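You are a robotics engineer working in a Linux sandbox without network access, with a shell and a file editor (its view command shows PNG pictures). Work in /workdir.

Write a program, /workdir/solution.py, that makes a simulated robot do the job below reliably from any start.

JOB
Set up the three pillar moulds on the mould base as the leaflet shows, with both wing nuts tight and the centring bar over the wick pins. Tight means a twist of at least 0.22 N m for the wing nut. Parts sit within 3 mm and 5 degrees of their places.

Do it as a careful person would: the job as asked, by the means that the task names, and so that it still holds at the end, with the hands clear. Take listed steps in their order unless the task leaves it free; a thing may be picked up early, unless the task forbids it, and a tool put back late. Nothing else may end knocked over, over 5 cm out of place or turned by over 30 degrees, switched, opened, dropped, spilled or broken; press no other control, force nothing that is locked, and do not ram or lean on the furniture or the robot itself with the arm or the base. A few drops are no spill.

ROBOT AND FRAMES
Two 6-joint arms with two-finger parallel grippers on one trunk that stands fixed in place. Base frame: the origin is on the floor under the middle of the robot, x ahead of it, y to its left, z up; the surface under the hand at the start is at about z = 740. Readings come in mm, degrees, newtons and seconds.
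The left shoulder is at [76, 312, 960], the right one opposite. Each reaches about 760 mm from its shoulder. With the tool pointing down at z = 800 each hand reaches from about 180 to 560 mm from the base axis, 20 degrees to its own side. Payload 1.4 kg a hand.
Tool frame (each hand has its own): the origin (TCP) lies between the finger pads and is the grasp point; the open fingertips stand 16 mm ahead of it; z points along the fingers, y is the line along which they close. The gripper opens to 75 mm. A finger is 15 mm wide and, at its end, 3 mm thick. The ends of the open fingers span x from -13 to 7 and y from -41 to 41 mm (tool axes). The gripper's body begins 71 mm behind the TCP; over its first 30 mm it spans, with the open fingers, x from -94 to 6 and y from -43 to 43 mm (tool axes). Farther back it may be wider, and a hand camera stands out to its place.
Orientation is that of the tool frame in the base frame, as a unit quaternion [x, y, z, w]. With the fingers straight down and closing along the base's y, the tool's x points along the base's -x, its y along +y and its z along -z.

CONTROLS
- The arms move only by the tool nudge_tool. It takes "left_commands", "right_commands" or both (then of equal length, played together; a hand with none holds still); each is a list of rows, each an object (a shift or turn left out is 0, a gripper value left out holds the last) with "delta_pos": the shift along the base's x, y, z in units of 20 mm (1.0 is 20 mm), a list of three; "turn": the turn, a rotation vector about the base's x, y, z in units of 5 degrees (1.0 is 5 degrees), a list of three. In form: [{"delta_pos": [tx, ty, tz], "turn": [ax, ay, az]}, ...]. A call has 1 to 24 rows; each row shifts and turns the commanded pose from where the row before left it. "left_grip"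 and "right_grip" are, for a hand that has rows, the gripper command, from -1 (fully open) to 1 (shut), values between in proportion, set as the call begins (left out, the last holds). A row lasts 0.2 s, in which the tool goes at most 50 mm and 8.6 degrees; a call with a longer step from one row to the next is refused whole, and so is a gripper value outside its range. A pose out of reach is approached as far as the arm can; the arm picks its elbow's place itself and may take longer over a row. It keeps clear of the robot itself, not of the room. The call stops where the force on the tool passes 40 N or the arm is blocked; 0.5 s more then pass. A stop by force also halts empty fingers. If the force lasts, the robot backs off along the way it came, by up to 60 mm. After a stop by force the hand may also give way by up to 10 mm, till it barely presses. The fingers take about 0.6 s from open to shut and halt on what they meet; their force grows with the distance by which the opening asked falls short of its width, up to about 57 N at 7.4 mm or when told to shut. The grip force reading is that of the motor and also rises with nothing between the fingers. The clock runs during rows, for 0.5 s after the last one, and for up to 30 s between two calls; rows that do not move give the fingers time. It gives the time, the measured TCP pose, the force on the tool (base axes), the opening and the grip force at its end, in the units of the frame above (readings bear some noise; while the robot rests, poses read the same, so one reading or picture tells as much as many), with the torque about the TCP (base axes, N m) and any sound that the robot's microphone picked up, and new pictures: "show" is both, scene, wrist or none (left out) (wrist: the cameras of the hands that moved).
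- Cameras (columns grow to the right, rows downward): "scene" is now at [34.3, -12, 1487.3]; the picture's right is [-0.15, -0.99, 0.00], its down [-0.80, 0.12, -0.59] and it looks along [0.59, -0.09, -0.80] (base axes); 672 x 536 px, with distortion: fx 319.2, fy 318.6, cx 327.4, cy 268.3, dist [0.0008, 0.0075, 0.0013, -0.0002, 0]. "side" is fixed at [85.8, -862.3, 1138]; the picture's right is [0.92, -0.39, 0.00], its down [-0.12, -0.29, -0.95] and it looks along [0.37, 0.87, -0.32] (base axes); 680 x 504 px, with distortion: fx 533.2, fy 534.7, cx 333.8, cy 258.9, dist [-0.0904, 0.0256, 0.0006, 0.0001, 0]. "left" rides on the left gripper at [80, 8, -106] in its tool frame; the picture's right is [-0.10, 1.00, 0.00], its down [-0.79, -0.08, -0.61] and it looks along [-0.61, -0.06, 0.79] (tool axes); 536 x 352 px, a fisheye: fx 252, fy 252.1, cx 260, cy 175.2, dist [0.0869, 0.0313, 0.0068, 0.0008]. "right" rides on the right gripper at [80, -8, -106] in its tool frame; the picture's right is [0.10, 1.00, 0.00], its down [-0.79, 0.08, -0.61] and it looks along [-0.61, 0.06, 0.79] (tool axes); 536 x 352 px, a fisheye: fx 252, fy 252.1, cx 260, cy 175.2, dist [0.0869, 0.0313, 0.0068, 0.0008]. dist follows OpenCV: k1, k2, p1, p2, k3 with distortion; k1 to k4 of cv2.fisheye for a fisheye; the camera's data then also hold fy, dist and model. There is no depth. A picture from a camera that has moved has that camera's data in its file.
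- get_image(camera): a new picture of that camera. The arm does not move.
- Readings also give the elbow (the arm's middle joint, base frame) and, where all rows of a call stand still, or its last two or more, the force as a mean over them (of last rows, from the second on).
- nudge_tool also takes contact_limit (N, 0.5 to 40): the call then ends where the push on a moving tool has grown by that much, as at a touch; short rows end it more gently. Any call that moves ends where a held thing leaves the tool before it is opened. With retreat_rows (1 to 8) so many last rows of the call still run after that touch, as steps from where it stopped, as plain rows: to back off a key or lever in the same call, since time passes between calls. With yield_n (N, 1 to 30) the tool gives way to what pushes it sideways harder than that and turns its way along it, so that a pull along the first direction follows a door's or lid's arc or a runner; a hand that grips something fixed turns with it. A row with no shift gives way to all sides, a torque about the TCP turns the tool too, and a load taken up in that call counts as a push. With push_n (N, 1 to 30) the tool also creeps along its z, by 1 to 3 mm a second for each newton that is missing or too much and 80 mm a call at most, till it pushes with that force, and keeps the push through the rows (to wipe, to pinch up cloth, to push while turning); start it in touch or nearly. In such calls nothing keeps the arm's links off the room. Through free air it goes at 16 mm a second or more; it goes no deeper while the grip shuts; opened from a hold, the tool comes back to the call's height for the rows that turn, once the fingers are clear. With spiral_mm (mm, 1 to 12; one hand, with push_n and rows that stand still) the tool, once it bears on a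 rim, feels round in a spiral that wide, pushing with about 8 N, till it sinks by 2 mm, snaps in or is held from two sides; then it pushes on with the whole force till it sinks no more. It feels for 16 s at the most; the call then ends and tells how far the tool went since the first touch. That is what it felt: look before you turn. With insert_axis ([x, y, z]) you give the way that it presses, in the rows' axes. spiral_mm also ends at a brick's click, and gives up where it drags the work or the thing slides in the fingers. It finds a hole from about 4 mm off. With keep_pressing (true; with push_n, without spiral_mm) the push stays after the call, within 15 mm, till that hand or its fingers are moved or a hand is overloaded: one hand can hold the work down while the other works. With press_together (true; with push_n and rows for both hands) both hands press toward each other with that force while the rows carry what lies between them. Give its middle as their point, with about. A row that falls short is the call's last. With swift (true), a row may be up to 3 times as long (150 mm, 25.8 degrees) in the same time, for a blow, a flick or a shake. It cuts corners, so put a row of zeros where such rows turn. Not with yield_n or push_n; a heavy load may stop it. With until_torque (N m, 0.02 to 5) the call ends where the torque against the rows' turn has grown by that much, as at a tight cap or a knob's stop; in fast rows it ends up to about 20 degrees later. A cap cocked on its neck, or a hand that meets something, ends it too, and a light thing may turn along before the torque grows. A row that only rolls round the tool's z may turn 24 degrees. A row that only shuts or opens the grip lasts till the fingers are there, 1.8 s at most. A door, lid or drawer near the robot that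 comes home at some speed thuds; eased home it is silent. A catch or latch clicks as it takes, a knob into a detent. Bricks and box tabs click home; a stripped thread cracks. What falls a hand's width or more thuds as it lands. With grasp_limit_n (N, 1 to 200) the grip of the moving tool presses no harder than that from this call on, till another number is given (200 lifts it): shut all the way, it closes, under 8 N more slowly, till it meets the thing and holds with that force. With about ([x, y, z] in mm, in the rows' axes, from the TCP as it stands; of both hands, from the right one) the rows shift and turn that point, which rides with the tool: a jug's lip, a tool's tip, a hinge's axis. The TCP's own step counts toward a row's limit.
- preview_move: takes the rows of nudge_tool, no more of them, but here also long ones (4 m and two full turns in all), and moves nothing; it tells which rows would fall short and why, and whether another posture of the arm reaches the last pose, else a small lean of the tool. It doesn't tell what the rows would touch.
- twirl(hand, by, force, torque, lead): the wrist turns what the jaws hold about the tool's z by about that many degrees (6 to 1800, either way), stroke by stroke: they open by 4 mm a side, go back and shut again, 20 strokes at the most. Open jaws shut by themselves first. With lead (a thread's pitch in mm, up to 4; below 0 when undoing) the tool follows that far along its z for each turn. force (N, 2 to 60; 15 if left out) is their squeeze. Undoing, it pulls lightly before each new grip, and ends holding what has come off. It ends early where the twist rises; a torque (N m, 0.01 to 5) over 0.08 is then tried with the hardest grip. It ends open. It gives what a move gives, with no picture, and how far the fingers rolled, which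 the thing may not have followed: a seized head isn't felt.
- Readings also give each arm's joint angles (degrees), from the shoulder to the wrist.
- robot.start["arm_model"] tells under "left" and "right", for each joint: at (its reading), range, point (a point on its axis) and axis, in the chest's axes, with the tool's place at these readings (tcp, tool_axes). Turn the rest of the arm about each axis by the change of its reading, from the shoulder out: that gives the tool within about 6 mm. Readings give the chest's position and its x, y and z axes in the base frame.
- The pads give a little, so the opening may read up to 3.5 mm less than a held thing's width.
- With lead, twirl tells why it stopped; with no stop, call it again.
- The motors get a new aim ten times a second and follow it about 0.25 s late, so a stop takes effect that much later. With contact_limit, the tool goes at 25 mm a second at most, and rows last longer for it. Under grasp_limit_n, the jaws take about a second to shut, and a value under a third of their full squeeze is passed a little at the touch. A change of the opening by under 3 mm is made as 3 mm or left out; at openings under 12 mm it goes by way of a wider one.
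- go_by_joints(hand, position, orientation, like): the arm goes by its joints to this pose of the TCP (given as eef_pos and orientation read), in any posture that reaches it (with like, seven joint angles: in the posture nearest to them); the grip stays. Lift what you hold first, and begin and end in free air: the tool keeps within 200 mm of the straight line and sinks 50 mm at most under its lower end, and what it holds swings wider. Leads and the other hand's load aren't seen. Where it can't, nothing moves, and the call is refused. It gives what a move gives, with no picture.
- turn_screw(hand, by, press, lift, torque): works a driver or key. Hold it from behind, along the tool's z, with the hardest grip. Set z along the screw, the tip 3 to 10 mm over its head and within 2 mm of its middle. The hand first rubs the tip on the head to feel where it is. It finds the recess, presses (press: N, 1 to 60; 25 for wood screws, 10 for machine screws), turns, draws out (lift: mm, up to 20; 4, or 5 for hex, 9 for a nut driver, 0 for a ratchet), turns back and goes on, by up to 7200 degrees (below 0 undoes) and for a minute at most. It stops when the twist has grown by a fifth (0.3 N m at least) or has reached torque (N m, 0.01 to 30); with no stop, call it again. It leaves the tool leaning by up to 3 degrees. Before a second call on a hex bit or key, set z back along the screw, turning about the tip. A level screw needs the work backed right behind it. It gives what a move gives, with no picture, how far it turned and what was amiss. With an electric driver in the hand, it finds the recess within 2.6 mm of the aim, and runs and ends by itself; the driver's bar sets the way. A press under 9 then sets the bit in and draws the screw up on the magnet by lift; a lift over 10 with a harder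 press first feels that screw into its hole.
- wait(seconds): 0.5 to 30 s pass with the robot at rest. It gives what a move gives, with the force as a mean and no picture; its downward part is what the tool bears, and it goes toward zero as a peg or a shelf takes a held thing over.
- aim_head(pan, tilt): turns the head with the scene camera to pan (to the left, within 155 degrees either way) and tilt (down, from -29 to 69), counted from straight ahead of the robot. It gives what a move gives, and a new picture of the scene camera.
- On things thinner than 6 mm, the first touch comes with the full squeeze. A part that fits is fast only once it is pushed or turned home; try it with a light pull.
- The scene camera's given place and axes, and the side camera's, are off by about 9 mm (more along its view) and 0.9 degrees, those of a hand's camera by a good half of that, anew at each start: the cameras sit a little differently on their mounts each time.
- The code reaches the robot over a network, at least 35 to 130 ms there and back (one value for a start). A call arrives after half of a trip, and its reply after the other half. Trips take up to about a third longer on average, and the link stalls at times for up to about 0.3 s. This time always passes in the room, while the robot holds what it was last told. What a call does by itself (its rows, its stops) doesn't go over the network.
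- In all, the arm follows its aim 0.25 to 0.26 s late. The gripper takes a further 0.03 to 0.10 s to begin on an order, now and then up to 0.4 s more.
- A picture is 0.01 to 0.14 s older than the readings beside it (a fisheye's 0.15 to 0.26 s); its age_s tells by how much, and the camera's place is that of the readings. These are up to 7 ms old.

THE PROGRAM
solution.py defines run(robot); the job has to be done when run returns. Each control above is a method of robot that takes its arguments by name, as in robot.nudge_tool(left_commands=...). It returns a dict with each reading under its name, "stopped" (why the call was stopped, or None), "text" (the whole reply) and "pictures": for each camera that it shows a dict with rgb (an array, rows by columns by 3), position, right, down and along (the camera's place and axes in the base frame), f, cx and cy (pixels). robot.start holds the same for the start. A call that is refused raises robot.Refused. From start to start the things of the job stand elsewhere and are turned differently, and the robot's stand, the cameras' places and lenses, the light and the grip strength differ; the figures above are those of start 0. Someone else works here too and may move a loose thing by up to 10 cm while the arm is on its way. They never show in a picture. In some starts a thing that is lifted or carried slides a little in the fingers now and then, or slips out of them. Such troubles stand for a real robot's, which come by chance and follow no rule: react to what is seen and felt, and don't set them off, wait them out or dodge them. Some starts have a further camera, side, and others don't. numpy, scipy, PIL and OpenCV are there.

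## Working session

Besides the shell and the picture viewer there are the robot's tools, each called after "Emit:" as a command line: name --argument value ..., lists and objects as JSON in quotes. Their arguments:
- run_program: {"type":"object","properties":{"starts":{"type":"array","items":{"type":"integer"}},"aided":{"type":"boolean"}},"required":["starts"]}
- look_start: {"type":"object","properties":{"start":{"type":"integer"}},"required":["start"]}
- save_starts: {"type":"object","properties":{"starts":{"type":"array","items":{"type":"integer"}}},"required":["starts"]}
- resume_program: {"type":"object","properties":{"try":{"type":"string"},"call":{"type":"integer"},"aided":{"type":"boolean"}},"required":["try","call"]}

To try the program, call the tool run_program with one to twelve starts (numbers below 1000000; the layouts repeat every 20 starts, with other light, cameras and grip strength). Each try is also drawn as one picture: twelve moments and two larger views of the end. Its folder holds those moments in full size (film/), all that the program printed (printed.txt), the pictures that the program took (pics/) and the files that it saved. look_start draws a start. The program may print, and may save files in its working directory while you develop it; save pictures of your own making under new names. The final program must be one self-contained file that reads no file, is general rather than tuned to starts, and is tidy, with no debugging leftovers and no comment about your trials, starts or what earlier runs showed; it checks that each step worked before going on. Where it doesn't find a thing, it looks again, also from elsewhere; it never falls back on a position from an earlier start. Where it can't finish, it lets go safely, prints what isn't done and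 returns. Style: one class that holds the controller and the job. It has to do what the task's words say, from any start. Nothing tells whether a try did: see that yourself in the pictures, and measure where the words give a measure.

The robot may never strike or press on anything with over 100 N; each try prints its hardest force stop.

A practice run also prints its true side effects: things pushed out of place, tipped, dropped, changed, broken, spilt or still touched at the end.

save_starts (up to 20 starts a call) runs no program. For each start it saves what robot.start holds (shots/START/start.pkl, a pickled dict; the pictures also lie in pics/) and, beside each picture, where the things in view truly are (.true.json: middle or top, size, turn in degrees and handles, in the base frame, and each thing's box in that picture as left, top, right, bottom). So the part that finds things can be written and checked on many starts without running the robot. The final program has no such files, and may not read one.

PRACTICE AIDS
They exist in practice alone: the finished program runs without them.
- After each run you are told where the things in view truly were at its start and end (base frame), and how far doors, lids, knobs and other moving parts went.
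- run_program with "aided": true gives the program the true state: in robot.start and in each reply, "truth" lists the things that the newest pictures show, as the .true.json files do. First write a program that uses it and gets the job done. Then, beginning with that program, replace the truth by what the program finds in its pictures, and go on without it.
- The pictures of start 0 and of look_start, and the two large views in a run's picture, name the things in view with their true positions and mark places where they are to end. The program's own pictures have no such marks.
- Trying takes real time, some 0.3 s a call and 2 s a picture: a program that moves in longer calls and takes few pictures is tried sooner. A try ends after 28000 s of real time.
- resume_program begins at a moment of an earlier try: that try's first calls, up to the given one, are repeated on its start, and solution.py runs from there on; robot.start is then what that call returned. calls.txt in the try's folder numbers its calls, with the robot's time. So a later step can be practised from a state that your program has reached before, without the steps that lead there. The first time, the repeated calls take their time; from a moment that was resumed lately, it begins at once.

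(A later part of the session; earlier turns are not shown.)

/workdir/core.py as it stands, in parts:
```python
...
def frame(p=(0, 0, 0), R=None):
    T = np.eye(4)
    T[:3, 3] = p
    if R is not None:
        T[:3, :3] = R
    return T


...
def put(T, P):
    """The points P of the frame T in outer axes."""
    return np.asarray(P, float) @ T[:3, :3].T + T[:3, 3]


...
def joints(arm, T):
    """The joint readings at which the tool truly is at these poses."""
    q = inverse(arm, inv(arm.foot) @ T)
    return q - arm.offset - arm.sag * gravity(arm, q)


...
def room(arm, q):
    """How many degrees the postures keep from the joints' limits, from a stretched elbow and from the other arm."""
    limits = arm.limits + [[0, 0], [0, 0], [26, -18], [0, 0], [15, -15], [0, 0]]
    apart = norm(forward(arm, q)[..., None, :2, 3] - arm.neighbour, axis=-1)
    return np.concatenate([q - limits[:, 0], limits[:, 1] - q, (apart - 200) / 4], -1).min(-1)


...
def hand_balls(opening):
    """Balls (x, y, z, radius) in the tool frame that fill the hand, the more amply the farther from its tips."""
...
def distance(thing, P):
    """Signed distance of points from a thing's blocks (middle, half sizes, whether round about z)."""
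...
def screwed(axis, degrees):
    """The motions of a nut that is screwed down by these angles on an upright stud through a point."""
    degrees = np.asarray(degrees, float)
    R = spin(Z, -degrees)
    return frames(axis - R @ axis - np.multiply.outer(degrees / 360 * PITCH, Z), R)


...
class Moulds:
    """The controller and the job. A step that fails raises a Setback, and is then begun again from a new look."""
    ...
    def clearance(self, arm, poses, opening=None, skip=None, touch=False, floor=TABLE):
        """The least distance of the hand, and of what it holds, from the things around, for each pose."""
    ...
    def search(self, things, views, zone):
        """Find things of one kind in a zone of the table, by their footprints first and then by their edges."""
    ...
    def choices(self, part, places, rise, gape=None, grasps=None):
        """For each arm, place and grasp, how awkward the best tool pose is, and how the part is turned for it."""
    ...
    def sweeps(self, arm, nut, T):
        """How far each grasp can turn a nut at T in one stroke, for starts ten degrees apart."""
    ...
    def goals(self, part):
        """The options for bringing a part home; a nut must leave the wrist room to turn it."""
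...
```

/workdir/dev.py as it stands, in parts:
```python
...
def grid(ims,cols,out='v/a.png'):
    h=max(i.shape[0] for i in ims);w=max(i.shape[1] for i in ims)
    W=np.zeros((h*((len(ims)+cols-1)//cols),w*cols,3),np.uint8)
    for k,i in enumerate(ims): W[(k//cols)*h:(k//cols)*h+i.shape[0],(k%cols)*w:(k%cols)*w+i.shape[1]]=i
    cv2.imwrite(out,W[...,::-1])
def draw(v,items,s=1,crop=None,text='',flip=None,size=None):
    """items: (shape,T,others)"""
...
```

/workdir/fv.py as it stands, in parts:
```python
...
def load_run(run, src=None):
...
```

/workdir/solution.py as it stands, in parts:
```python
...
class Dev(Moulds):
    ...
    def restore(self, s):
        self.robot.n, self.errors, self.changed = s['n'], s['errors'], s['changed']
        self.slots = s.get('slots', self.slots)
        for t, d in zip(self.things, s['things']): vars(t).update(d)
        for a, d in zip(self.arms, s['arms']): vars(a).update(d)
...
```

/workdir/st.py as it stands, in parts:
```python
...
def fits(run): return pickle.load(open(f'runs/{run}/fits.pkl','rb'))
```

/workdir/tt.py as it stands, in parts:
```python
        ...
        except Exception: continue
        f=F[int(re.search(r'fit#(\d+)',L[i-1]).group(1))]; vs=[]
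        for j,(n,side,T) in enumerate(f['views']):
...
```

View /workdir/v/a.png

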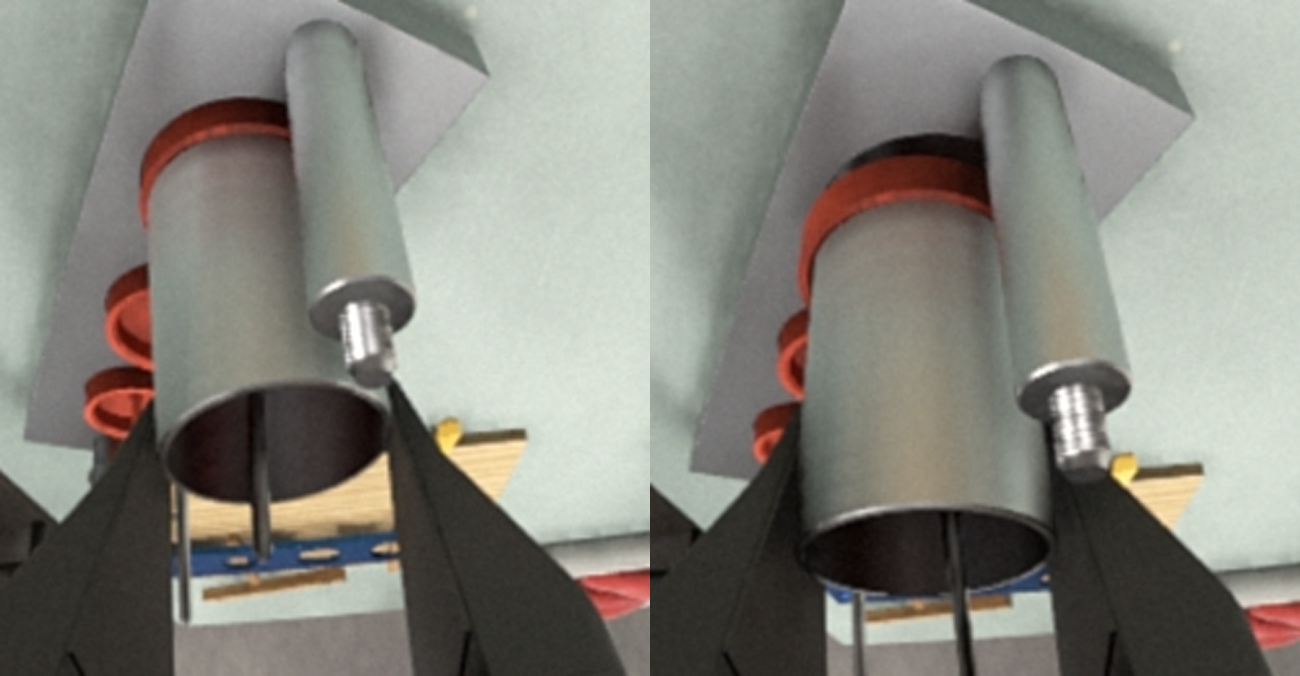

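Emit:
run_program --starts '[313,317,307,306]' --aided true

```text
start 313: the program ran to its end; ended at 2058 s after 1242 calls; force stops 0; side effects: none; picture: runs/051_start313/film.png
truly, at the start (base frame, mm): mould base middle [326.0, -75.0, 798.0], turned 59.0 degrees; small seal middle [311.0, 320.0, 755.0], turned -93.0 degrees; wick pin middle [450.0, 307.0, 814.0], turned -87.0 degrees; small mould tube middle [551.0, 275.0, 757.0], turned 93.0 degrees; medium seal middle [244.0, 215.0, 755.0], turned -126.0 degrees; wick pin middle [454.0, 237.0, 814.0], turned -87.0 degrees; medium mould tube middle [399.0, 291.0, 789.0], turned -170.0 degrees; large seal middle [238.0, 299.0, 755.0], turned 114.0 degrees; wick pin middle [457.0, 168.0, 814.0], turned -87.0 degrees; large mould tube middle [360.0, 155.0, 789.0], turned 180.0 degrees; clamp plate middle [360.0, -371.0, 761.0], turned 0.0 degrees; centring bar middle [309.0, -487.0, 751.0], turned 28.0 degrees; wing nut middle [259.0, -278.0, 755.0], turned -28.0 degrees; wing nut middle [429.0, -225.0, 748.0], turned -167.0 degrees; black bag middle [90.0, 815.0, 949.0], its own corners [[-42.0, 620.0, 948.0], [222.0, 620.0, 951.0], [222.0, 1020.0, 948.0], [-42.0, 1020.0, 948.0]], 100% lying open; seal board middle [362.0, 234.0, 755.0], turned -87.0 degrees
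truly, at the end (base frame, mm): mould base middle [326.0, -75.0, 798.0], turned 59.0 degrees; small seal middle [295.0, -127.0, 765.0], turned -153.0 degrees; wick pin middle [358.0, -24.0, 808.0], turned -152.0 degrees; small mould tube middle [294.0, -127.0, 803.0], turned 52.0 degrees; medium seal middle [326.0, -76.0, 765.0], turned -110.0 degrees; wick pin middle [327.0, -76.0, 808.0], turned -153.0 degrees; medium mould tube middle [326.0, -75.0, 803.0], turned 105.0 degrees; large seal middle [357.0, -24.0, 765.0], turned -20.0 degrees; wick pin middle [296.0, -127.0, 808.0], turned -94.0 degrees; large mould tube middle [357.0, -23.0, 803.0], turned 115.0 degrees; clamp plate middle [326.0, -75.0, 846.0], turned 59.0 degrees; centring bar middle [326.0, -75.0, 855.0], turned 59.0 degrees; wing nut middle [382.0, 15.0, 859.0], turned -102.0 degrees; wing nut middle [271.0, -166.0, 859.0], turned -67.0 degrees; seal board middle [362.0, 234.0, 755.0], turned -87.0 degrees; clamp board middle [361.0, -345.0, 749.0], turned -90.0 degrees
The moulds are set up.
calls 1242 real 3451 cpu 114

start 317: the program ran to its end; ended at 2320 s after 1353 calls; force stops 0; side effects: none; picture: runs/051_start317/film.png
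truly, at the start (base frame, mm): mould base middle [481.0, -36.0, 798.0], turned 20.0 degrees; small seal middle [387.0, 225.0, 755.0], turned -68.0 degrees; wick pin middle [551.0, 317.0, 814.0], turned -88.0 degrees; small mould tube middle [503.0, 196.0, 789.0], turned -27.0 degrees; medium seal middle [605.0, 179.0, 753.0], turned 86.0 degrees; wick pin middle [553.0, 247.0, 814.0], turned -88.0 degrees; medium mould tube middle [465.0, 272.0, 789.0], turned -100.0 degrees; large seal middle [387.0, 314.0, 755.0], turned -88.0 degrees; wick pin middle [555.0, 178.0, 814.0], turned -88.0 degrees; large mould tube middle [351.0, 85.0, 765.0], turned -9.0 degrees; clamp plate middle [460.0, -321.0, 761.0], turned 0.0 degrees; centring bar middle [415.0, -473.0, 746.0], turned -131.0 degrees; wing nut middle [407.0, -190.0, 755.0], turned -51.0 degrees; wing nut middle [353.0, -214.0, 755.0], turned 85.0 degrees; seal board middle [462.0, 245.0, 755.0], turned -88.0 degrees; clamp board middle [460.0, -295.0, 749.0], turned -90.0 degrees
truly, at the end (base frame, mm): mould base middle [481.0, -36.0, 798.0], turned 20.0 degrees; small seal middle [425.0, -57.0, 765.0], turned -137.0 degrees; wick pin middle [537.0, -14.0, 808.0], turned -108.0 degrees; small mould tube middle [425.0, -57.0, 803.0], turned -31.0 degrees; medium seal middle [481.0, -35.0, 765.0], turned -4.0 degrees; wick pin middle [481.0, -35.0, 808.0], turned -113.0 degrees; medium mould tube middle [482.0, -36.0, 803.0], turned -49.0 degrees; large seal middle [537.0, -15.0, 765.0], turned -88.0 degrees; wick pin middle [424.0, -56.0, 808.0], turned -106.0 degrees; large mould tube middle [537.0, -15.0, 803.0], turned -99.0 degrees; clamp plate middle [481.0, -37.0, 846.0], turned 20.0 degrees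; centring bar middle [415.0, -473.0, 746.0], turned -131.0 degrees; wing nut middle [581.0, 1.0, 862.0], turned 104.0 degrees; wing nut middle [382.0, -72.0, 859.0], turned 118.0 degrees; seal board middle [461.0, 244.0, 755.0], turned -88.0 degrees; clamp board middle [460.0, -295.0, 749.0], turned -90.0 degrees
wing nut: no grasp is in reach
wing nut: no grasp is in reach
wing nut: no grasp is in reach
wing nut: no grasp is in reach
wing nut: no grasp is in reach
wing nut: no grasp is in reach
wing nut: no grasp is in reach
wing nut: no grasp is in reach
wing nut: no grasp is in reach
wing nut: no grasp is in reach
wing nut: no grasp is in reach
wing nut: no grasp is in reach
wing nut: no grasp is in reach
wing nut: no grasp is in reach
wing nut: no grasp is in reach
wing nut: no grasp is in reach
Cannot go on: the wing nut could not be set up
Not done: centring bar not in place, wing nut not tight
calls 1353 real 3821 cpu 126

start 307: the program ran to its end; ended at 2507 s after 1451 calls; force stops 0; side effects: none; picture: runs/051_start307/film.png
truly, at the start (base frame, mm): mould base middle [376.0, -114.0, 798.0], turned -149.0 degrees; small seal middle [497.0, 216.0, 753.0], turned -98.0 degrees; wick pin middle [451.0, 224.0, 814.0], turned -90.0 degrees; small mould tube middle [279.0, -17.0, 757.0], turned -180.0 degrees; medium seal middle [498.0, 91.0, 753.0], turned -96.0 degrees; wick pin middle [451.0, 154.0, 814.0], turned -90.0 degrees; medium mould tube middle [376.0, 334.0, 761.0], turned 176.0 degrees; large seal middle [281.0, 152.0, 755.0], turned 91.0 degrees; wick pin middle [451.0, 85.0, 814.0], turned -90.0 degrees; large mould tube middle [367.0, 195.0, 789.0], turned 89.0 degrees; clamp plate middle [360.0, -421.0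, 761.0], turned 0.0 degrees; centring bar middle [404.0, -539.0, 752.0], turned 94.0 degrees; wing nut middle [287.0, -341.0, 755.0], turned -5.0 degrees; wing nut middle [406.0, -290.0, 755.0], turned 45.0 degrees; black bag middle [90.0, 766.0, 949.0], its own corners [[-42.0, 570.0, 948.0], [221.0, 570.0, 951.0], [221.0, 970.0, 948.0], [-42.0, 970.0, 948.0]], 100% lying open; clamp board middle [360.0, -395.0, 749.0], turned -90.0 degrees
truly, at the end (base frame, mm): mould base middle [376.0, -114.0, 798.0], turned -149.0 degrees; small seal middle [427.0, -83.0, 766.0], turned -40.0 degrees; wick pin middle [427.0, -83.0, 808.0], turned -137.0 degrees; small mould tube middle [427.0, -83.0, 803.0], turned -36.0 degrees; medium seal middle [376.0, -114.0, 765.0], turned -59.0 degrees; wick pin middle [375.0, -115.0, 808.0], turned -176.0 degrees; medium mould tube middle [376.0, -114.0, 803.0], turned -63.0 degrees; large seal middle [325.0, -145.0, 765.0], turned 105.0 degrees; wick pin middle [324.0, -145.0, 808.0], turned -93.0 degrees; large mould tube middle [326.0, -145.0, 803.0], turned 100.0 degrees; clamp plate middle [376.0, -115.0, 846.0], turned -149.0 degrees; centring bar middle [375.0, -115.0, 855.0], turned -149.0 degrees; wing nut middle [286.0, -169.0, 859.0], turned 108.0 degrees; wing nut middle [467.0, -59.0, 859.0], turned 99.0 degrees; clamp board middle [361.0, -395.0, 749.0], turned -90.0 degrees; seal board middle [360.0, 156.0, 755.0], turned -90.0 degrees
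large seal: it is not where it was
large seal: things are not where they were
centring bar: no grasp is in reach
centring bar: no grasp is in reach
centring bar: no grasp is in reach
centring bar: no grasp is in reach
centring bar: no grasp is in reach
centring bar: no grasp is in reach
centring bar: no grasp is in reach
centring bar: no grasp is in reach
centring bar: no grasp is in reach
centring bar: no grasp is in reach
The moulds are set up.
calls 1451 real 4285 cpu 174

start 306: the program ran to its end; ended at 2491 s after 1466 calls; force stops 0; side effects: none; picture: runs/051_start306/film.png
truly, at the start (base frame, mm): mould base middle [517.0, -85.0, 798.0], turned 100.0 degrees; small seal middle [383.0, 153.0, 752.0], turned -20.0 degrees; wick pin middle [599.0, 289.0, 814.0], turned -82.0 degrees; small mould tube middle [532.0, 152.0, 789.0], turned 14.0 degrees; medium seal middle [456.0, 126.0, 755.0], turned -82.0 degrees; wick pin middle [609.0, 220.0, 814.0], turned -82.0 degrees; medium mould tube middle [514.0, 302.0, 789.0], turned 91.0 degrees; large seal middle [388.0, 251.0, 755.0], turned -114.0 degrees; wick pin middle [617.0, 151.0, 814.0], turned -82.0 degrees; large mould tube middle [560.0, 218.0, 789.0], turned -63.0 degrees; clamp plate middle [494.0, -367.0, 761.0], turned 1.0 degrees; centring bar middle [480.0, -490.0, 751.0], turned 34.0 degrees; wing nut middle [377.0, -303.0, 755.0], turned -64.0 degrees; wing nut middle [367.0, -249.0, 754.0], turned -165.0 degrees; black bag middle [240.0, 815.0, 949.0], its own corners [[108.0, 620.0, 948.0], [372.0, 620.0, 951.0], [372.0, 1020.0, 948.0], [108.0, 1020.0, 948.0]], 100% lying open; candle pack middle [-40.0, 709.0, 973.0], turned -1.0 degrees
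truly, at the end (base frame, mm): mould base middle [517.0, -85.0, 798.0], turned 100.0 degrees; small seal middle [528.0, -144.0, 765.0], turned -130.0 degrees; wick pin middle [507.0, -25.0, 808.0], turned -141.0 degrees; small mould tube middle [528.0, -144.0, 803.0], turned -21.0 degrees; medium seal middle [518.0, -85.0, 765.0], turned -58.0 degrees; wick pin middle [517.0, -85.0, 808.0], turned -92.0 degrees; medium mould tube middle [517.0, -85.0, 803.0], turned 145.0 degrees; large seal middle [507.0, -25.0, 765.0], turned -76.0 degrees; wick pin middle [528.0, -144.0, 808.0], turned -125.0 degrees; large mould tube middle [506.0, -25.0, 803.0], turned -78.0 degrees; clamp plate middle [518.0, -85.0, 846.0], turned 100.0 degrees; centring bar middle [518.0, -85.0, 855.0], turned 100.0 degrees; wing nut middle [499.0, 20.0, 859.0], turned 76.0 degrees; wing nut middle [536.0, -189.0, 859.0], turned 66.0 degrees; seal board middle [517.0, 209.0, 755.0], turned -82.0 degrees
small seal: things are not where they were
The moulds are set up.
calls 1466 real 4398 cpu 119
```

```bash
cd /workdir; echo 313; awk '/MARK small wick pin/{f=1} f&&/^>> /{print} /MARK large tube/{exit}' runs/051_start313/log.txt | cut -c1-170; echo 317; awk '/MARK clamp plate/{f=1} f&&/^>> (STROKE|SETBACK|PLAN|SEAT|THREAD|MOVED)|MARK/&&f{print}' runs/051_start317/log.txt | cut -c1-170 | head -60
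```

```text
313
>> INSPECT large tube ([360.0, 154.0, 789.0], 2, 1) ([359.0, 155.0, 789.0], 180.0, 0)
>> PLAN large tube left cost 2.4 final True grasp 6 [359.8 153.6 749. ] [357.  -26.7 763.4] tilts 23 24 0
>> hover [ -0.2   0.  124.9   0.3   0.1  -0.4] [1.0, 0.3, -0.1]
>> HOLD [-0.6 -0.1 -0.5 -0.  -0.1  0. ] ([355.0, -29.0, 929.0], -91, 1) ([356.0, -25.0, 928.0], 115.0, 1)
>> hover [ 0.6 -0.2 12.2 -0.  -0.1 -0.1] [0.3, 0.4, -0.6]
>> HOLD [-0.5 -0.2 -0.4 -0.   0.1  0. ] ([357.0, -27.0, 813.0], -91, 0) ([357.0, -24.0, 815.0], 115.0, 1)
>> hover [-0.6 -1.4 11.4 -0.3  0.1 -0.1] [-0.5, 0.0, -0.4]
>> lower [ 0.6  0.6 -2.2  0.2  0.1  0.1] [-0.4, 0.8, 0.0]
>> press [ 0.4  0.1 -1.7 -0.3 -0.   0.1] [3.0, -2.8, -1.0]
>> PUSH True [-0.5  0.  -1.9 -0.3 -0.1  0.1] [-0.6, 0.0, -0.6]
>>   is ([357.0, -23.0, 803.0], 115.0, 1)
>> SEAT large tube True ([357.0, -27.0, 803.0], -91, 0) ([357.0, -23.0, 803.0], 115.0, 0)
317
== MARK clamp plate call 619 t 1019.0
>> PLAN wing nut right cost 15.9 final False grasp 15 [ 336.  -213.1  759. ] [ 440.5 -212.4  758.9] tilts 0 0 116
>> PLAN wing nut right cost 10.9 final False grasp 13 [ 441.6 -213.3  759.1] [ 510.2 -217.2  753.4] tilts 30 49 37
>> PLAN wing nut right cost 1.6 final True grasp 2 [ 509.6 -217.2  749. ] [373.5 -71.9 856.7] tilts 15 15 0
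>> THREAD True [  0.5  -1.1  -0.1  -0.1  -0.3 -59.6] [-0.3, -0.3, 0.0]
>> SEAT wing nut True ([373.0, -72.0, 867.0], -29, 0) ([382.0, -72.0, 865.0], 151.0, 0)
== MARK wing nut call 720 t 1182.1
>> PLAN wing nut right cost 9.8 final False grasp 27 [ 406.7 -183.9  757. ] [ 490.3 -222.6  753.4] tilts 29 32 37
>> PLAN wing nut right cost 8.7 final False grasp 2 [ 489.1 -221.4  749. ] [ 421.3 -219.   748.9] tilts 15 15 0
>> PLAN wing nut left cost 5.1 final True grasp 5 [ 421.7 -219.1  749. ] [572.3   1.7 856.7] tilts 48 48 0
>> THREAD False [ 16.5 -10.2  23.3  -0.6  -5.8 -60.2] [1.6, 0.0, 0.4]
>> THREAD True [ -0.3  -2.9  -2.7  -0.4  -0.6 -60.5] [-3.1, 2.3, -0.4]
>> SEAT wing nut True ([572.0, 2.0, 867.0], -150, 1) ([581.0, 1.0, 865.0], 30.0, 0)
== MARK wing nut call 839 t 1380.1
>> STROKE False ([374.0, -72.0, 866.0], -167, 0) ([382.0, -72.0, 865.0], 151.0, 0)
>> STROKE False ([374.0, -72.0, 865.0], -174, 0) ([382.0, -72.0, 865.0], 12.0, 0)
>> STROKE False ([374.0, -72.0, 865.0], -177, 0) ([382.0, -72.0, 864.0], -177.0, 0)
>> STROKE False ([374.0, -72.0, 864.0], -173, 0) ([382.0, -72.0, 864.0], 4.0, 0)
>> STROKE False ([374.0, -72.0, 864.0], -172, 0) ([382.0, -72.0, 863.0], -176.0, 0)
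>> STROKE False ([374.0, -72.0, 863.0], -173, 0) ([382.0, -72.0, 862.0], 6.0, 0)
>> STROKE False ([374.0, -72.0, 862.0], -167, 0) ([382.0, -72.0, 862.0], -172.0, 0)
>> STROKE False ([374.0, -72.0, 862.0], -176, 0) ([382.0, -72.0, 861.0], 10.0, 0)
>> STROKE False ([374.0, -72.0, 861.0], -174, 0) ([382.0, -72.0, 861.0], -178.0, 0)
>> STROKE False ([374.0, -72.0, 860.0], -174, 0) ([382.0, -72.0, 860.0], 3.0, 0)
>> STROKE True ([374.0, -72.0, 860.0], -61, 0) ([382.0, -72.0, 859.0], -176.0, 0)
== MARK wing nut call 993 t 1695.4
>> STROKE False ([572.0, 2.0, 867.0], -165, 0) ([581.0, 1.0, 865.0], 30.0, 0)
>> STROKE False ([572.0, 2.0, 866.0], -178, 0) ([581.0, 1.0, 865.0], 11.0, 0)
>> STROKE False ([572.0, 2.0, 866.0], -77, 0) ([581.0, 1.0, 865.0], 2.0, 0)
>> STROKE False ([572.0, 2.0, 866.0], -167, 0) ([581.0, 1.0, 865.0], -77.0, 0)
>> STROKE False ([572.0, 2.0, 866.0], -177, 0) ([581.0, 1.0, 865.0], -167.0, 0)
>> STROKE False ([572.0, 2.0, 866.0], -74, 0) ([581.0, 1.0, 865.0], -174.0, 0)
>> STROKE False ([572.0, 2.0, 866.0], -84, 0) ([581.0, 1.0, 864.0], 107.0, 0)
>> STROKE False ([572.0, 2.0, 865.0], -163, 0) ([581.0, 1.0, 864.0], 97.0, 0)
>> STROKE False ([572.0, 2.0, 865.0], -174, 0) ([581.0, 1.0, 864.0], 18.0, 0)
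>> STROKE False ([572.0, 2.0, 865.0], -80, 0) ([581.0, 1.0, 864.0], 12.0, 0)
>> STROKE False ([572.0, 2.0, 865.0], -168, 0) ([581.0, 1.0, 864.0], -77.0, 0)
>> STROKE False ([572.0, 2.0, 865.0], -178, 0) ([581.0, 1.0, 864.0], -164.0, 0)
>> STROKE False ([572.0, 2.0, 864.0], -74, 0) ([581.0, 1.0, 864.0], -172.0, 0)
>> STROKE False ([572.0, 2.0, 864.0], -84, 0) ([581.0, 1.0, 863.0], 108.0, 0)
>> STROKE False ([572.0, 2.0, 864.0], -163, 0) ([581.0, 1.0, 863.0], 99.0, 0)
>> STROKE False ([572.0, 2.0, 864.0], -172, 0) ([581.0, 1.0, 863.0], 19.0, 0)
>> STROKE False ([572.0, 2.0, 864.0], -79, 0) ([581.0, 1.0, 863.0], 11.0, 0)
>> STROKE False ([572.0, 2.0, 863.0], -168, 0) ([581.0, 1.0, 863.0], -79.0, 0)
>> STROKE False ([572.0, 2.0, 863.0], -177, 0) ([581.0, 1.0, 862.0], -168.0, 0)
>> STROKE False ([572.0, 2.0, 863.0], -76, 0) ([581.0, 1.0, 862.0], -177.0, 0)
>> SETBACK wing nut no grasp is in reach call 1254
>> SETBACK wing nut no grasp is in reach call 1260
>> SETBACK wing nut no grasp is in reach call 1266
>> SETBACK wing nut no grasp is in reach call 1273
>> SETBACK wing nut no grasp is in reach call 1280
>> SETBACK wing nut no grasp is in reach call 1286
>> SETBACK wing nut no grasp is in reach call 1293
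>> SETBACK wing nut no grasp is in reach call 1299
>> SETBACK wing nut no grasp is in reach call 1305
>> SETBACK wing nut no grasp is in reach call 1311
>> SETBACK wing nut no grasp is in reach call 1318
>> SETBACK wing nut no grasp is in reach call 1324
>> SETBACK wing nut no grasp is in reach call 1331
>> SETBACK wing nut no grasp is in reach call 1337
```

```bash
cd /workdir; echo 307; grep -n MARK runs/051_start307/log.txt | tail -3; awk '/MARK wing nut/{n++} n>=4&&/^>> (INSPECT|SETBACK|PLAN|SEAT|SLIP|MOVED)/{print}' runs/051_start307/log.txt | cut -c1-170 | head -40;  echo 306; awk '/MARK wing nut/{n++} n>=4&&/^>> (INSPECT|SETBACK|PLAN|SEAT|SLIP|MOVED|TIPS)/{print}' runs/051_start306/log.txt | cut -c1-170 | head; cat src/kin.py | sed -n 60,158p
```

```text
307
2295:== MARK wing nut call 1139 t 1908.4
2492:== MARK wing nut call 1291 t 2205.0
3309:== MARK centring bar call 1449 t 2500.7
>> INSPECT centring bar ([406.0, -543.0, 752.0], 94, 5) ([404.0, -539.0, 752.0], 94.0, 5)
>> SETBACK centring bar no grasp is in reach call 1297
>> INSPECT centring bar ([405.0, -543.0, 752.0], 94, 5) ([404.0, -539.0, 752.0], 94.0, 5)
>> SETBACK centring bar no grasp is in reach call 1303
>> INSPECT centring bar ([405.0, -543.0, 752.0], 94, 5) ([404.0, -539.0, 752.0], 94.0, 5)
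>> SETBACK centring bar no grasp is in reach call 1309
>> INSPECT centring bar ([407.0, -543.0, 751.0], 94, 5) ([404.0, -539.0, 752.0], 94.0, 5)
>> SETBACK centring bar no grasp is in reach call 1315
>> INSPECT centring bar ([406.0, -543.0, 752.0], 94, 5) ([404.0, -539.0, 752.0], 94.0, 5)
>> SETBACK centring bar no grasp is in reach call 1321
>> INSPECT centring bar ([406.0, -543.0, 752.0], 94, 5) ([404.0, -539.0, 752.0], 94.0, 5)
>> SETBACK centring bar no grasp is in reach call 1327
>> INSPECT centring bar ([405.0, -543.0, 752.0], 94, 5) ([404.0, -539.0, 752.0], 94.0, 5)
>> SETBACK centring bar no grasp is in reach call 1333
>> INSPECT centring bar ([406.0, -543.0, 752.0], 94, 5) ([404.0, -539.0, 752.0], 94.0, 5)
>> SETBACK centring bar no grasp is in reach call 1339
>> INSPECT centring bar ([406.0, -543.0, 752.0], 94, 5) ([404.0, -539.0, 752.0], 94.0, 5)
>> SETBACK centring bar no grasp is in reach call 1345
>> INSPECT centring bar ([406.0, -543.0, 752.0], 94, 5) ([404.0, -539.0, 752.0], 94.0, 5)
>> SETBACK centring bar no grasp is in reach call 1351
>> INSPECT centring bar ([405.0, -543.0, 752.0], 94, 5) ([404.0, -539.0, 752.0], 94.0, 5)
>> PLAN centring bar right cost 82.2 final False grasp rough16/14 [ 405.5 -542.2  746.4] [ 422.  -206.7  746. ] tilts 26 26 5
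>> INSPECT centring bar ([432.0, -202.0, 745.0], -144, 0) ([430.0, -202.0, 746.0], -145.0, 0)
>> PLAN centring bar right cost 5.1 final True grasp 2 [ 431.6 -201.9  739.5] [ 377.3 -114.2  848.4] tilts 15 15 0
>> SLIP False [-2.2  5.4 24.2 -1.8  3.1  0.1] [0.8, -0.2, 2.3]
>> SLIP True [-1.1 -1.   0.8 -0.2 -0.   0.4] [0.6, 0.4, 0.4]
>> SEAT bar True [  0.8   0.1   0.    0.2   0.1 179.8] (array([  1.4,   0.3, 115. ]), 0.0, 0)
306
>> INSPECT centring bar ([475.0, -494.0, 751.0], 33, 5) ([481.0, -490.0, 751.0], 34.0, 6)
>> PLAN centring bar right cost 6.8 final True grasp 8 [ 475.2 -493.8  745.2] [510.8 -86.5 848.8] tilts 33 30 0
>> TIPS [ 1.  -0.   0.2] [-0.9  0.8  0.7] [-0.4 -0.  -0.8] true mid [([60.8, -0.6], 0), ([0.0, -0.0], 0), ([-60.0, -0.6], 0)]
>> SLIP True [-0.6 -1.1  1.5 -0.9  0.3  0.6] [-2.8, -0.9, -0.4]
>> SEAT bar True [ 0.5  0.   0.  -0.1 -0.1  0.1] (array([ -0.2,  -1. , 115. ]), 0.0, 0)
    q5 = angle(swing, roll, R @ roll)
    q6 = angle(roll, swing, spin(swing, -q5) @ R @ swing)
    span = apply(spin(up, -q1), wrist) + foot - spin(pitch, lean) @ (arm.wrist - forearm) - shoulder
    upper, lower = elbow - shoulder, forearm - elbow
    a, b = norm(upper), norm(lower)
    cos = ((span * span).sum(-1) - a * a - b * b) / (2 * a * b)
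    bend = angle(pitch, upper, lower)
    q3 = np.sign(bend) * np.degrees(np.arccos(np.clip(cos, -1, 1))) - bend
    q2 = angle(pitch, upper + spin(pitch, q3) @ lower, span)
    middle = arm.limits.mean(1)
    return middle + wrap(arm.at + np.stack([q1, q2, q3, lean - q2 - q3, q5, q6], -1) - middle)


def gravity(arm, q):
    """The torque (N m) of the arm's own weight at each joint."""
    L = links(arm, q)
    p = arm.points
    masses = [(1, .6, (p[1] + p[2]) / 2), (1, .7, p[2]), (2, .5, (p[2] + p[3]) / 2), (2, .4, p[3]), (3, .4, p[4]),
              (4, .4, p[5]), (5, .7, put(arm.home, [-35, 0, -85]))]
    torque = np.zeros(np.shape(q))
    for i in range(1, 6):
        lever = sum(kg * (L[k] @ [*at, 1] - L[i] @ [*p[i], 1]) for k, kg, at in masses if k >= i)[..., :3]
        torque[..., i] = (cross(lever, -.0098 * Z) * (L[i][..., :3, :3] @ arm.axes[i])).sum(-1)
    return torque


def strain(arm, q, point, force):
    """How far the joints' aims must lie beyond the joints for the arm to push on a point with a force."""
    L = links(arm, q)
    levers = point - np.einsum('nij,nj->ni', L[:, :3], np.c_[arm.points, np.ones(6)])
    return (np.cross(levers, force) * np.einsum('nij,nj->ni', L[:, :3, :3], arm.axes)).sum(1) / STIFFNESS


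def set_errors(arm, errors):
    """Take on the errors of the camera's mount, the joints' zeros, their sag and the arm's foot."""
    mount, arm.offset, sag, foot = errors
    arm.mount = arm.given @ frame(mount[:3], turn(mount[3:]))
    arm.sag = SAG + sag
    arm.foot = arm.stand = frame(arm.points[0] + foot[:3], turn(foot[3:] - .9 * Y)) @ frame(-arm.points[0])


def carried(arm, q, play=0):
    """Where the tool truly is at these joint readings."""
    return arm.foot @ forward(arm, q + play + arm.offset + arm.sag * gravity(arm, q))


def joints(arm, T):
    """The joint readings at which the tool truly is at these poses."""
    q = inverse(arm, inv(arm.foot) @ T)
    return q - arm.offset - arm.sag * gravity(arm, q)


def between(A, B, step=30., degrees=6.):
    """Poses on the straight way from A to B, without A."""
    d = gap(B, A)
    n = int(max(norm(d[:3]) / step, norm(d[3:]) / degrees)) + 1
    return np.array([moved(A, d * (i + 1) / n) for i in range(n)])


def pointing(azimuth, tilt=0., roll=0.):
    """Tool axes that point down, leaning toward the azimuth by tilt and rolled about the tool's own z."""
    return spin(Z, azimuth) @ spin(Y, 180 - np.asarray(tilt, float)) @ spin(Z, roll)


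def room(arm, q):
    """How many degrees the postures keep from the joints' limits, from a stretched elbow and from the other arm."""
    limits = arm.limits + [[0, 0], [0, 0], [26, -18], [0, 0], [15, -15], [0, 0]]
    apart = norm(forward(arm, q)[..., None, :2, 3] - arm.neighbour, axis=-1)
    return np.concatenate([q - limits[:, 0], limits[:, 1] - q, (apart - 200) / 4], -1).min(-1)


@lru_cache
def hand_balls(opening):
    """Balls (x, y, z, radius) in the tool frame that fill the hand, the more amply the farther from its tips."""
    balls = []
    for z in (14.5, 11, 7, 2, -4, -11, -19, -28, -38, -48):
        r = np.interp(z, [-48, -36, -11, 16], [12.5, 9, 3.8, 1.4])
        back = np.interp(z, [-45, -38, -24, 0, 16], [-97, -70, -42, -21, -7.6])
        for x in np.linspace(back + r, 6.5 - r, int((6.5 - back) / max(1.8 * r, 4)) + 1):
            balls += [(x, side * (opening / 2 + r), z, r) for side in (-1, 1)]
    balls += [(x, y, -60, 15) for x in (-82, -58, -33, -8) for y in (-32, -11, 11, 32)]
    balls += [(x, y, -84, 15) for x in (-82, -45, -8) for y in (-30, 0, 30)]
    balls += [(-44, 0, z, 32) for z in (-110, -140, -170)] + [(85, 0, -117, 26), (50, 0, -120, 14), (15, 0, -120, 16)]
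    balls = np.array(balls, float)
    balls[:, 3] += .03 * (14.5 - balls[:, 2])
    return balls


def distance(thing, P):
    """Signed distance of points from a thing's blocks (middle, half sizes, whether round about z)."""
    Q = (P - thing.T[:3, 3]) @ (thing.T[:3, :3] @ thing.slope)
    least = np.full(Q.shape[:-1], 1e3)
    for block in thing.blocks:
        d = abs(Q - block[:3])
        if block[6]:
            d[..., 0], d[..., 1] = np.hypot(d[..., 0], d[..., 1]), -1e3
        d -= block[3:6]
        least = np.minimum(least, norm(np.maximum(d, 0), axis=-1) + np.minimum(d.max(-1), 0))
    return least
```

```bash
cd /workdir; cat > nz.py <<'E'
import sys,pickle,numpy as np,importlib.util
np.set_printoptions(precision=1,suppress=True,linewidth=220)
def load(run,call,src='core.py'):
    spec=importlib.util.spec_from_file_location('S',src); S=importlib.util.module_from_spec(spec); spec.loader.exec_module(S)
    st=pickle.load(open(f'runs/{run}/start.pkl','rb'))
    for p in st['pictures'].values(): p['rgb']=np.full((352,536,3),100,np.uint8)
    m=S.Moulds(S.Bag(start=st)); s=pickle.load(open(f'runs/{run}/state{call}.pkl','rb'))
    m.errors,m.changed,m.slots=s['errors'],s['changed'],s['slots']
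    for t,d in zip(m.things,s['things']): vars(t).update(d)
    for a,d in zip(m.arms,s['arms']): vars(a).update(d)
    return S,m
if __name__=='__main__':
    S,m=load('051_start317',993); nut=m.nuts[1]
    for z in 857,853,849:
        T=S.frame([*nut.T[:2,3],z]); print('z',z)
        for arm in m.arms:
            sw=m.sweeps(arm,nut,T); print(arm.side,sw.max(1))
    T=S.frame([*nut.T[:2,3],851])
    for arm in m.arms:
        way=S.screwed(T[:3,3],np.arange(0,360,10))[:,None]@T@np.array([g.T for g in nut.grasps[:12]])
        q,back=S.joints(arm,np.array([way,way@S.frame(-25*S.Z)]))
        cl=m.clearance(arm,way.reshape(-1,4,4),50,nut).reshape(36,12)
        for k in range(12):
            print(arm.side,k,'%3d'%round(np.degrees(np.arccos(-nut.grasps[k].T[2,2]))),' '.join('  R' if S.room(arm,q[i,k])<2 or S.room(arm,back[i,k])<0 else '  c' if cl[i,k]<.5 else '%3d'%min(q[i,k,2],back[i,k,2]+4) for i in range(36)))
E
python nz.py
```

```text
z 857
left [80 70 60 50 40 30 20 10 90 80 70 60 50 40 30 20 10  0  0  0  0  0  0  0  0  0  0  0  0  0  0  0  0  0  0 90]
right [10 40 40 30 20 20 10  0 20 20 10  0  0  0  0  0  0  0  0  0  0  0  0  0  0  0  0  0  0 40 30 40 30 20 10 20]
z 853
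left [80 70 60 50 40 30 20 10 90 80 70 60 50 40 30 20 10  0  0  0  0  0  0  0  0  0  0  0  0  0  0  0  0  0  0 90]
right [10 40 40 30 40 30 20 10 20 20 10  0  0  0  0  0  0  0  0  0  0  0  0  0  0  0  0  0  0 40 30 40 30 20 10 20]
z 849
left [80 70 60 50 40 30 20 10 90 90 80 70 60 50 40 30 20 10  0  0  0  0  0  0  0  0  0  0  0  0  0  0  0  0  0 90]
right [10 30 40 30 40 30 20 10 20 20 10  0  0  0  0  0  0  0  0  0  0  0  0  0  0  0  0  0  0 30 20 40 30 20 10 20]
left 0  12   R   R   R   R   R   R   R   R   R   R   R   R   R   R   R   R   R   R   R   R   R   R   R   R   R   R   R   R   R   R   R   R   R   R   R   R
left 1   0   R   R   R   R   R   R   R   R   R   R   R   R   R   R   R   R   R   R   R   R   R   R   R   R   R   R   R   R   R   R   R   R   R   R   R   R
left 2  15   R   R   R   R   R   R   R   R   R   R   R   R   R   R   R   R   R   R   R   R   R   R   R   R   R   R   R   R   R   R   R   R   R   R   R   R
left 3  27   R   R   R   R   R   R   R   R   R   R   R   R   R   R   R   R   R   R   R   R   R   R   R   R   R   R   R   R   R   R   R   R   R   R   R   R
left 4  38   R   R   R   R   R   R   R   R  43  53  59  63  64  63  61  56  47  32   R   R   R   R   R   R   R   R   R   R   R   R   R   R   R   R   R   R
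left 5  48   R   R   R   R   R   R   R   c  64  73  79  82  83  83  80  75  68  56  35   R   R   R   R   R   R   R   R   R   R   R   R   R   R   R   R   R
left 6  56   R   R   R   R   R   R   c   c   c  85  90  94  95  94  92  87  79  68  50   R   R   R   R   R   R   R   R   R   R   R   R   R   R   R   R   R
left 7   0   R   R   R   R   R   R   R   R   R   R   R   R   R   R   R   R   R   R   R   R   R   R   R   R   R   R   R   R   R   R   R   R   R   R   R   R
left 8  15   R   R   R   R   R   R   R   R   R   R   R   R   R   R   R   R   R   R   R   R   R   R   R   R   R   R   R   R   R   R   R   R   R   R   R   R
left 9  27   R   R   R   R   R   R   R   R   R   R   R   R   R   R   R   R   R   R   R   R   R   R   R   R   R   R   R   R   R   R   R   R   R   R   R   R
left 10  38  55  61  64  66  65  62  57  49  35   R   R   R   R   R   R   R   R   R   R   R   R   R   R   R   R   R   R   R   R   R   R   R   R   R   R  46
left 11  48  74  80  83  84  84  81  76  69  57  37   R   R   R   R   R   R   R   R   R   R   R   R   R   R   R   R   R   R   R   R   R   R   R   R   c  65
right 0  12   R   R   R   R   R   R   R   R   R   R   R   R   R   R   R   R   R   R   R   R   R   R   R   R   R   R   R   R   R   R   R   R   R   R   R   R
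right 1   0   R   R   R   R   R   R   R   R   R   R   R   R   R   R   R   R   R   R   R   R   R   R   R   R   R   R   R   R   R   R   R   R   R   R   R   R
right 2  15   R   R   R   R   R   R   R   R   R   R   R   R   R   R   R   R   R   R   R   R   R   R   R   R   R   R   R   R   R   R   R   R   R   R   R   R
right 3  27   R   R   R   R   R   R   R   R   R   R   R   R   R   R   R   R   R   R   R   R   R   R   R   R   R   R   R   R   R   R   R   R   R   R   R   R
right 4  38   R   R  30  43  50  54  55  54  50  43   R   R   R   R   R   R   R   R   R   R   R   R   R   R   R   R   R   R   R   R   R   R   R   R   R   R
right 5  48   R  42  58  67  72  76  77   c  72  66  57  41   R   R   R   R   R   R   R   R   R   R   R   R   R   R   R   R   R   R   R   R   R   R   R   R
right 6  56  31  57  71  79  85  88   c   c   c  79  70  56   R   R   R   R   R   R   R   R   R   R   R   R   R   R   R   R   R   R   R   R   R   R   R   R
right 7   0   R   R   R   R   R   R   R   R   R   R   R   R   R   R   R   R   R   R   R   R   R   R   R   R   R   R   R   R   R   R   R   R   R   R   R   R
right 8  15   R   R   R   R   R   R   R   R   R   R   R   R   R   R   R   R   R   R   R   R   R   R   R   R   R   R   R   R   R   R   R   R   R   R   R   R
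right 9  27   R   R   R   R   R   R   R   R   R   R   R   R   R   R   R   R   R   R   R   R   R   R   R   R   R   R   R   R   R   R   R   R   R   R   R   R
right 10  38  45  31   R   R   R   R   R   R   R   R   R   R   R   R   R   R   R   R   R   R   R   R   R   R   R   R   R   R   R  33  46  52  56  57  56  52
right 11  48  67  58  42   R   R   R   R   R   R   R   R   R   R   R   R   R   R   R   R   R   R   R   R   R   R   R   R   R  44  59  68  74  77   c   c  73
```

```bash
cd /workdir; cat > bz.py <<'E'
from nz import *
S,m=load('051_start307',1291); bar=m.bar
F=pickle.load(open('runs/051_start307/fits.pkl','rb'))
L=open('runs/051_start307/log.txt').read().split('\n')
i=next(i for i,l in enumerate(L) if l.startswith('>> INSPECT centring bar'))
import re
print(L[i-1]); bar.T=F[int(re.search(r'fit#(\d+)',L[i-1]).group(1))]['T']
f=[F[int(re.search(r'fit#(\d+)',l).group(1))] for l in L[i-45:i] if 'centring bar pic' in l]
bar.T=max(f,key=lambda f:f['score'])['T']; print(bar.T)
for t in m.things:
    if t.T is not None and t is not bar: print(t.name,t.T[:3,3],S.distance(t,S.put(bar.T,[[x,0,6] for x in(-70,-30,0,30,70)])))
arm=m.right
for g in bar.grasps:
  for Sm in bar.same:
    P=(bar.T@Sm@g.T)[None]
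    q=S.joints(arm,np.array([P[0],P[0]@S.frame(-45*S.Z),S.frame(30*S.Z)@P[0]]))
    balls=S.hand_balls(32); W=S.put(P[0],balls[:,:3])
    near=min((( (S.distance(t,W)-balls[:,3]).min(),t.name) for t in m.things if t.T is not None and t is not bar))
    print(P[0,:3,3],P[0,:3,2].round(2),'room',S.room(arm,q),'clear',m.clearance(arm,P,32,bar),near)
print(m.choices(bar,[bar.T],30)[0].min(-1), m.goals(bar)[0].min(-1))
E
python bz.py; ls runs/051_start307/pics | grep -n png | tail -60 | head -5
```

```text
   fit#1555 centring bar pic[1294, 1297] score 0.54 seen 1284 d [-2.5 -0.8  0.2  1.4 -0.1 -2.9]
[[  -0.1   -1.    -0.   406.2]
 [   1.    -0.1   -0.1 -542.4]
 [   0.1   -0.     1.   745.9]
 [   0.     0.     0.     1. ]]
base [ 377.3 -114.2  740.6] [416.6 377.6 348.6 319.7 281.5]
seal board [361.6 154.9 739.8] [657.3 617.6 587.7 557.9 518.2]
clamp board [ 361.3 -397.5  739.7] [104.9  65.2  35.5   7.8   8.6]
large seal [ 325.9 -145.1  759.1] [446.7 407.  377.3 347.6 308.1]
medium seal [ 377.3 -114.2  759.1] [475.1 435.2 405.2 375.3 335.4]
small seal [428.7 -83.2 759.1] [509.2 469.5 439.8 410.  370.5]
large wick pin [ 325.9 -145.1  745.6] [473.  433.4 403.7 374.1 334.6]
medium wick pin [ 377.3 -114.2  745.6] [497.4 457.6 427.7 397.7 357.9]
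small wick pin [428.7 -83.2 745.6] [527.6 487.9 458.2 428.5 389. ]
large tube [ 325.9 -145.1  763.1] [450.8 411.1 381.4 351.7 312.2]
medium tube [ 377.3 -114.2  763.1] [479.2 439.3 409.3 379.3 339.4]
small tube [428.7 -83.2 763.1] [513.3 473.6 443.8 414.1 374.5]
clamp plate [ 377.3 -114.2  842.4] [441.1 402.5 373.8 345.3 307.6]
wing nut [468.1 -59.5 850. ] [546.8 507.7 478.5 449.3 410.7]
wing nut [ 286.5 -168.9  850.2] [453.7 415.2 386.4 357.9 320.2]
leaflet [557.5 -56.4 740.7] [365.8 330.3 304.3 279.2 247.3]
tray [ 578.8 -608.6  740. ] [ 7.8  9.2 10.2 11.2 32.2]
shelf [359.3 176.3 740. ] [1000. 1000. 1000. 1000. 1000.]
trunk [0. 0. 0.] [289.2 273.  264.1 258.4 254.8]
shoulder [ 60. 300.   0.] [926.9 888.8 860.4 832.  794.4]
shoulder [  60.2 -300.     0. ] [432.3 405.3 386.2 368.4 346.9]
[ 407.9 -572.6  763.6] [ 0.  -0.2 -1. ] room [-2.9 -2.  -2.9] clear [-20.8] (np.float64(-20.81666734779959), 'tray')
[ 403.9 -515.3  768. ] [-0.   0.3 -0.9] room [26.3 17.  22. ] clear [-26.7] (np.float64(-26.675570064119142), 'tray')
[ 408.1 -574.7  762. ] [ 0.   0.1 -1. ] room [-7.8 -8.4 -7.9] clear [-18.3] (np.float64(-18.2627943455224), 'tray')
[ 403.8 -513.   766.8] [ 0.   0.1 -1. ] room [44.4 36.7 39.5] clear [-17.2] (np.float64(-17.194405945604935), 'tray')
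[ 408.2 -576.5  763. ] [-0.   0.3 -0.9] room [-14.3 -15.8 -14.3] clear [-18.5] (np.float64(-18.488459846635017), 'tray')
[ 403.6 -511.4  768. ] [ 0.  -0.2 -1. ] room [55.6 52.2 54.3] clear [-16.] (np.float64(-16.00823937439106), 'tray')
[ 408.4 -578.4  762.8] [-0.   0.6 -0.8] room [-22.2 -24.1 -22.2] clear [-19.8] (np.float64(-19.81687904456113), 'tray')
[ 403.5 -509.5  768.2] [ 0.1 -0.4 -0.9] room [44.  43.5 45.6] clear [-12.8] (np.float64(-12.788213720138318), 'tray')
[ 408.5 -580.3  761.8] [-0.   0.7 -0.7] room [-29.3 -31.3 -29.4] clear [-25.1] (np.float64(-25.14414460935891), 'tray')
[ 403.4 -507.5  767.5] [ 0.1 -0.6 -0.8] room [36.5 35.5 37.8] clear [-12.5] (np.float64(-12.543176955920758), 'tray')
[ 405.8 -542.8  765.9] [ 0.  -0.2 -1. ] room [0.9 1.9 0.9] clear [-17.] (np.float64(-16.959293791253693), 'tray')
[ 406.  -545.1  765.7] [-0.   0.3 -0.9] room [19.8  9.5 15.6] clear [-29.] (np.float64(-29.002310032136847), 'tray')
[ 406.  -544.8  764.3] [ 0.   0.1 -1. ] room [-4.5 -5.1 -4.6] clear [-17.2] (np.float64(-17.224684159367833), 'tray')
[ 405.9 -542.9  764.5] [ 0.   0.1 -1. ] room [40.5 33.  35.8] clear [-18.2] (np.float64(-18.232516131759503), 'tray')
[ 406.1 -546.7  765.3] [-0.   0.3 -0.9] room [-11.4 -13.1 -11.5] clear [-17.5] (np.float64(-17.450349660480505), 'tray')
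[ 405.7 -541.2  765.7] [ 0.  -0.2 -1. ] room [57.6 50.7 52.4] clear [-17.1] (np.float64(-17.08961913281781), 'tray')
[ 406.3 -548.6  765.1] [-0.   0.6 -0.8] room [-19.8 -21.9 -19.8] clear [-17.7] (np.float64(-17.709379428924855), 'tray')
[ 405.6 -539.3  765.8] [ 0.1 -0.4 -0.9] room [48.5 47.4 50. ] clear [-16.8] (np.float64(-16.843622622911603), 'tray')
[ 406.4 -550.5  764.1] [-0.   0.7 -0.7] room [-27.4 -29.6 -27.5] clear [-24.1] (np.float64(-24.106034423204342), 'tray')
[ 405.5 -537.3  765.1] [ 0.1 -0.6 -0.8] room [39.9 38.1 41.1] clear [-18.3] (np.float64(-18.334620816261815), 'tray')
[ 403.7 -513.   768.2] [ 0.  -0.2 -1. ] room [5.1 6.1 5. ] clear [-13.5] (np.float64(-13.473112893025776), 'tray')
[ 408.1 -575.   763.4] [-0.   0.3 -0.9] room [ 10.3 -14.4   6. ] clear [-31.3] (np.float64(-31.329050000154552), 'tray')
[ 403.9 -515.   766.6] [ 0.   0.1 -1. ] room [-0.9 -1.5 -1. ] clear [-16.2] (np.float64(-16.186573973213264), 'tray')
[ 408.  -572.7  762.1] [ 0.   0.1 -1. ] room [35.8 28.4 31.3] clear [-19.4] (np.float64(-19.438692372588218), 'tray')
[ 404.  -516.8  767.6] [-0.   0.3 -0.9] room [ -8.3 -10.1  -8.3] clear [-16.4] (np.float64(-16.412239474325908), 'tray')
[ 407.8 -571.   763.4] [ 0.  -0.2 -1. ] room [55.  48.5 50.1] clear [-18.4] (np.float64(-18.367085122397278), 'tray')
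[ 404.1 -518.7  767.4] [-0.   0.6 -0.8] room [-17.1 -19.5 -17.2] clear [-16.7] (np.float64(-16.671269242770286), 'tray')
[ 407.7 -569.2  763.5] [ 0.1 -0.4 -0.9] room [53.7 52.1 54.2] clear [-17.9] (np.float64(-17.881732809066115), 'tray')
[ 404.3 -520.6  766.4] [-0.   0.7 -0.7] room [-25.2 -27.7 -25.3] clear [-23.1] (np.float64(-23.06792423704983), 'tray')
[ 407.6 -567.1  762.8] [ 0.1 -0.6 -0.8] room [43.7 41.4 43.7] clear [-20.7] (np.float64(-20.66136078427952), 'tray')
[[inf]
 [inf]] [[inf]
 [2.4]]
338:568_left.png
340:573_left.png
342:587_left.png
344:593_left.png
346:605_left.png
```

```bash
cd /workdir; cat > tz.py <<'E'
import sys,re,pickle,numpy as np
sys.path.insert(0,'src')
from dev import *
from fv import load_run
run='051_start307'
S,m,F,view=load_run(run,'solution.py')
m.robot=S.Bag(n=0); S.Dev.restore(m,pickle.load(open(f'runs/{run}/state1291.pkl','rb')))
tray=m.furniture[1]; print(tray.T)
SN=pickle.load(open(f'runs/{run}/snaps.pkl','rb'))
sel=[s for s in SN if s['n'] in (1294,1297)]+[s for s in SN if s['side']=='right'][:5]
ims=[draw(view(s['n'],s['side'],s['T']),[(tray.shape,tray.T,[])],crop=None,size=536,s=1,text=str(s['n'])) for s in sel[:4]]
grid(ims,2)
print([ (f['score'],f['T'][:3,3]) for f in F if f['name']=='tray'])
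E
python tz.py
```

```text
[[   1.    -0.     0.   578.8]
 [   0.     1.     0.  -608.6]
 [   0.     0.     1.   740. ]
 [   0.     0.     0.     1. ]]
[(np.float64(0.5566250506002733), array([ 583.4, -595.7,  730.2])), (np.float64(0.4393324734998763), array([ 571.8, -567.7,  741.8])), (np.float64(0.557233485482887), array([ 583.7, -596.3,  729.6])), (np.float64(0.5832033412296675), array([ 641.9, -635.3,  685.8]))]
```

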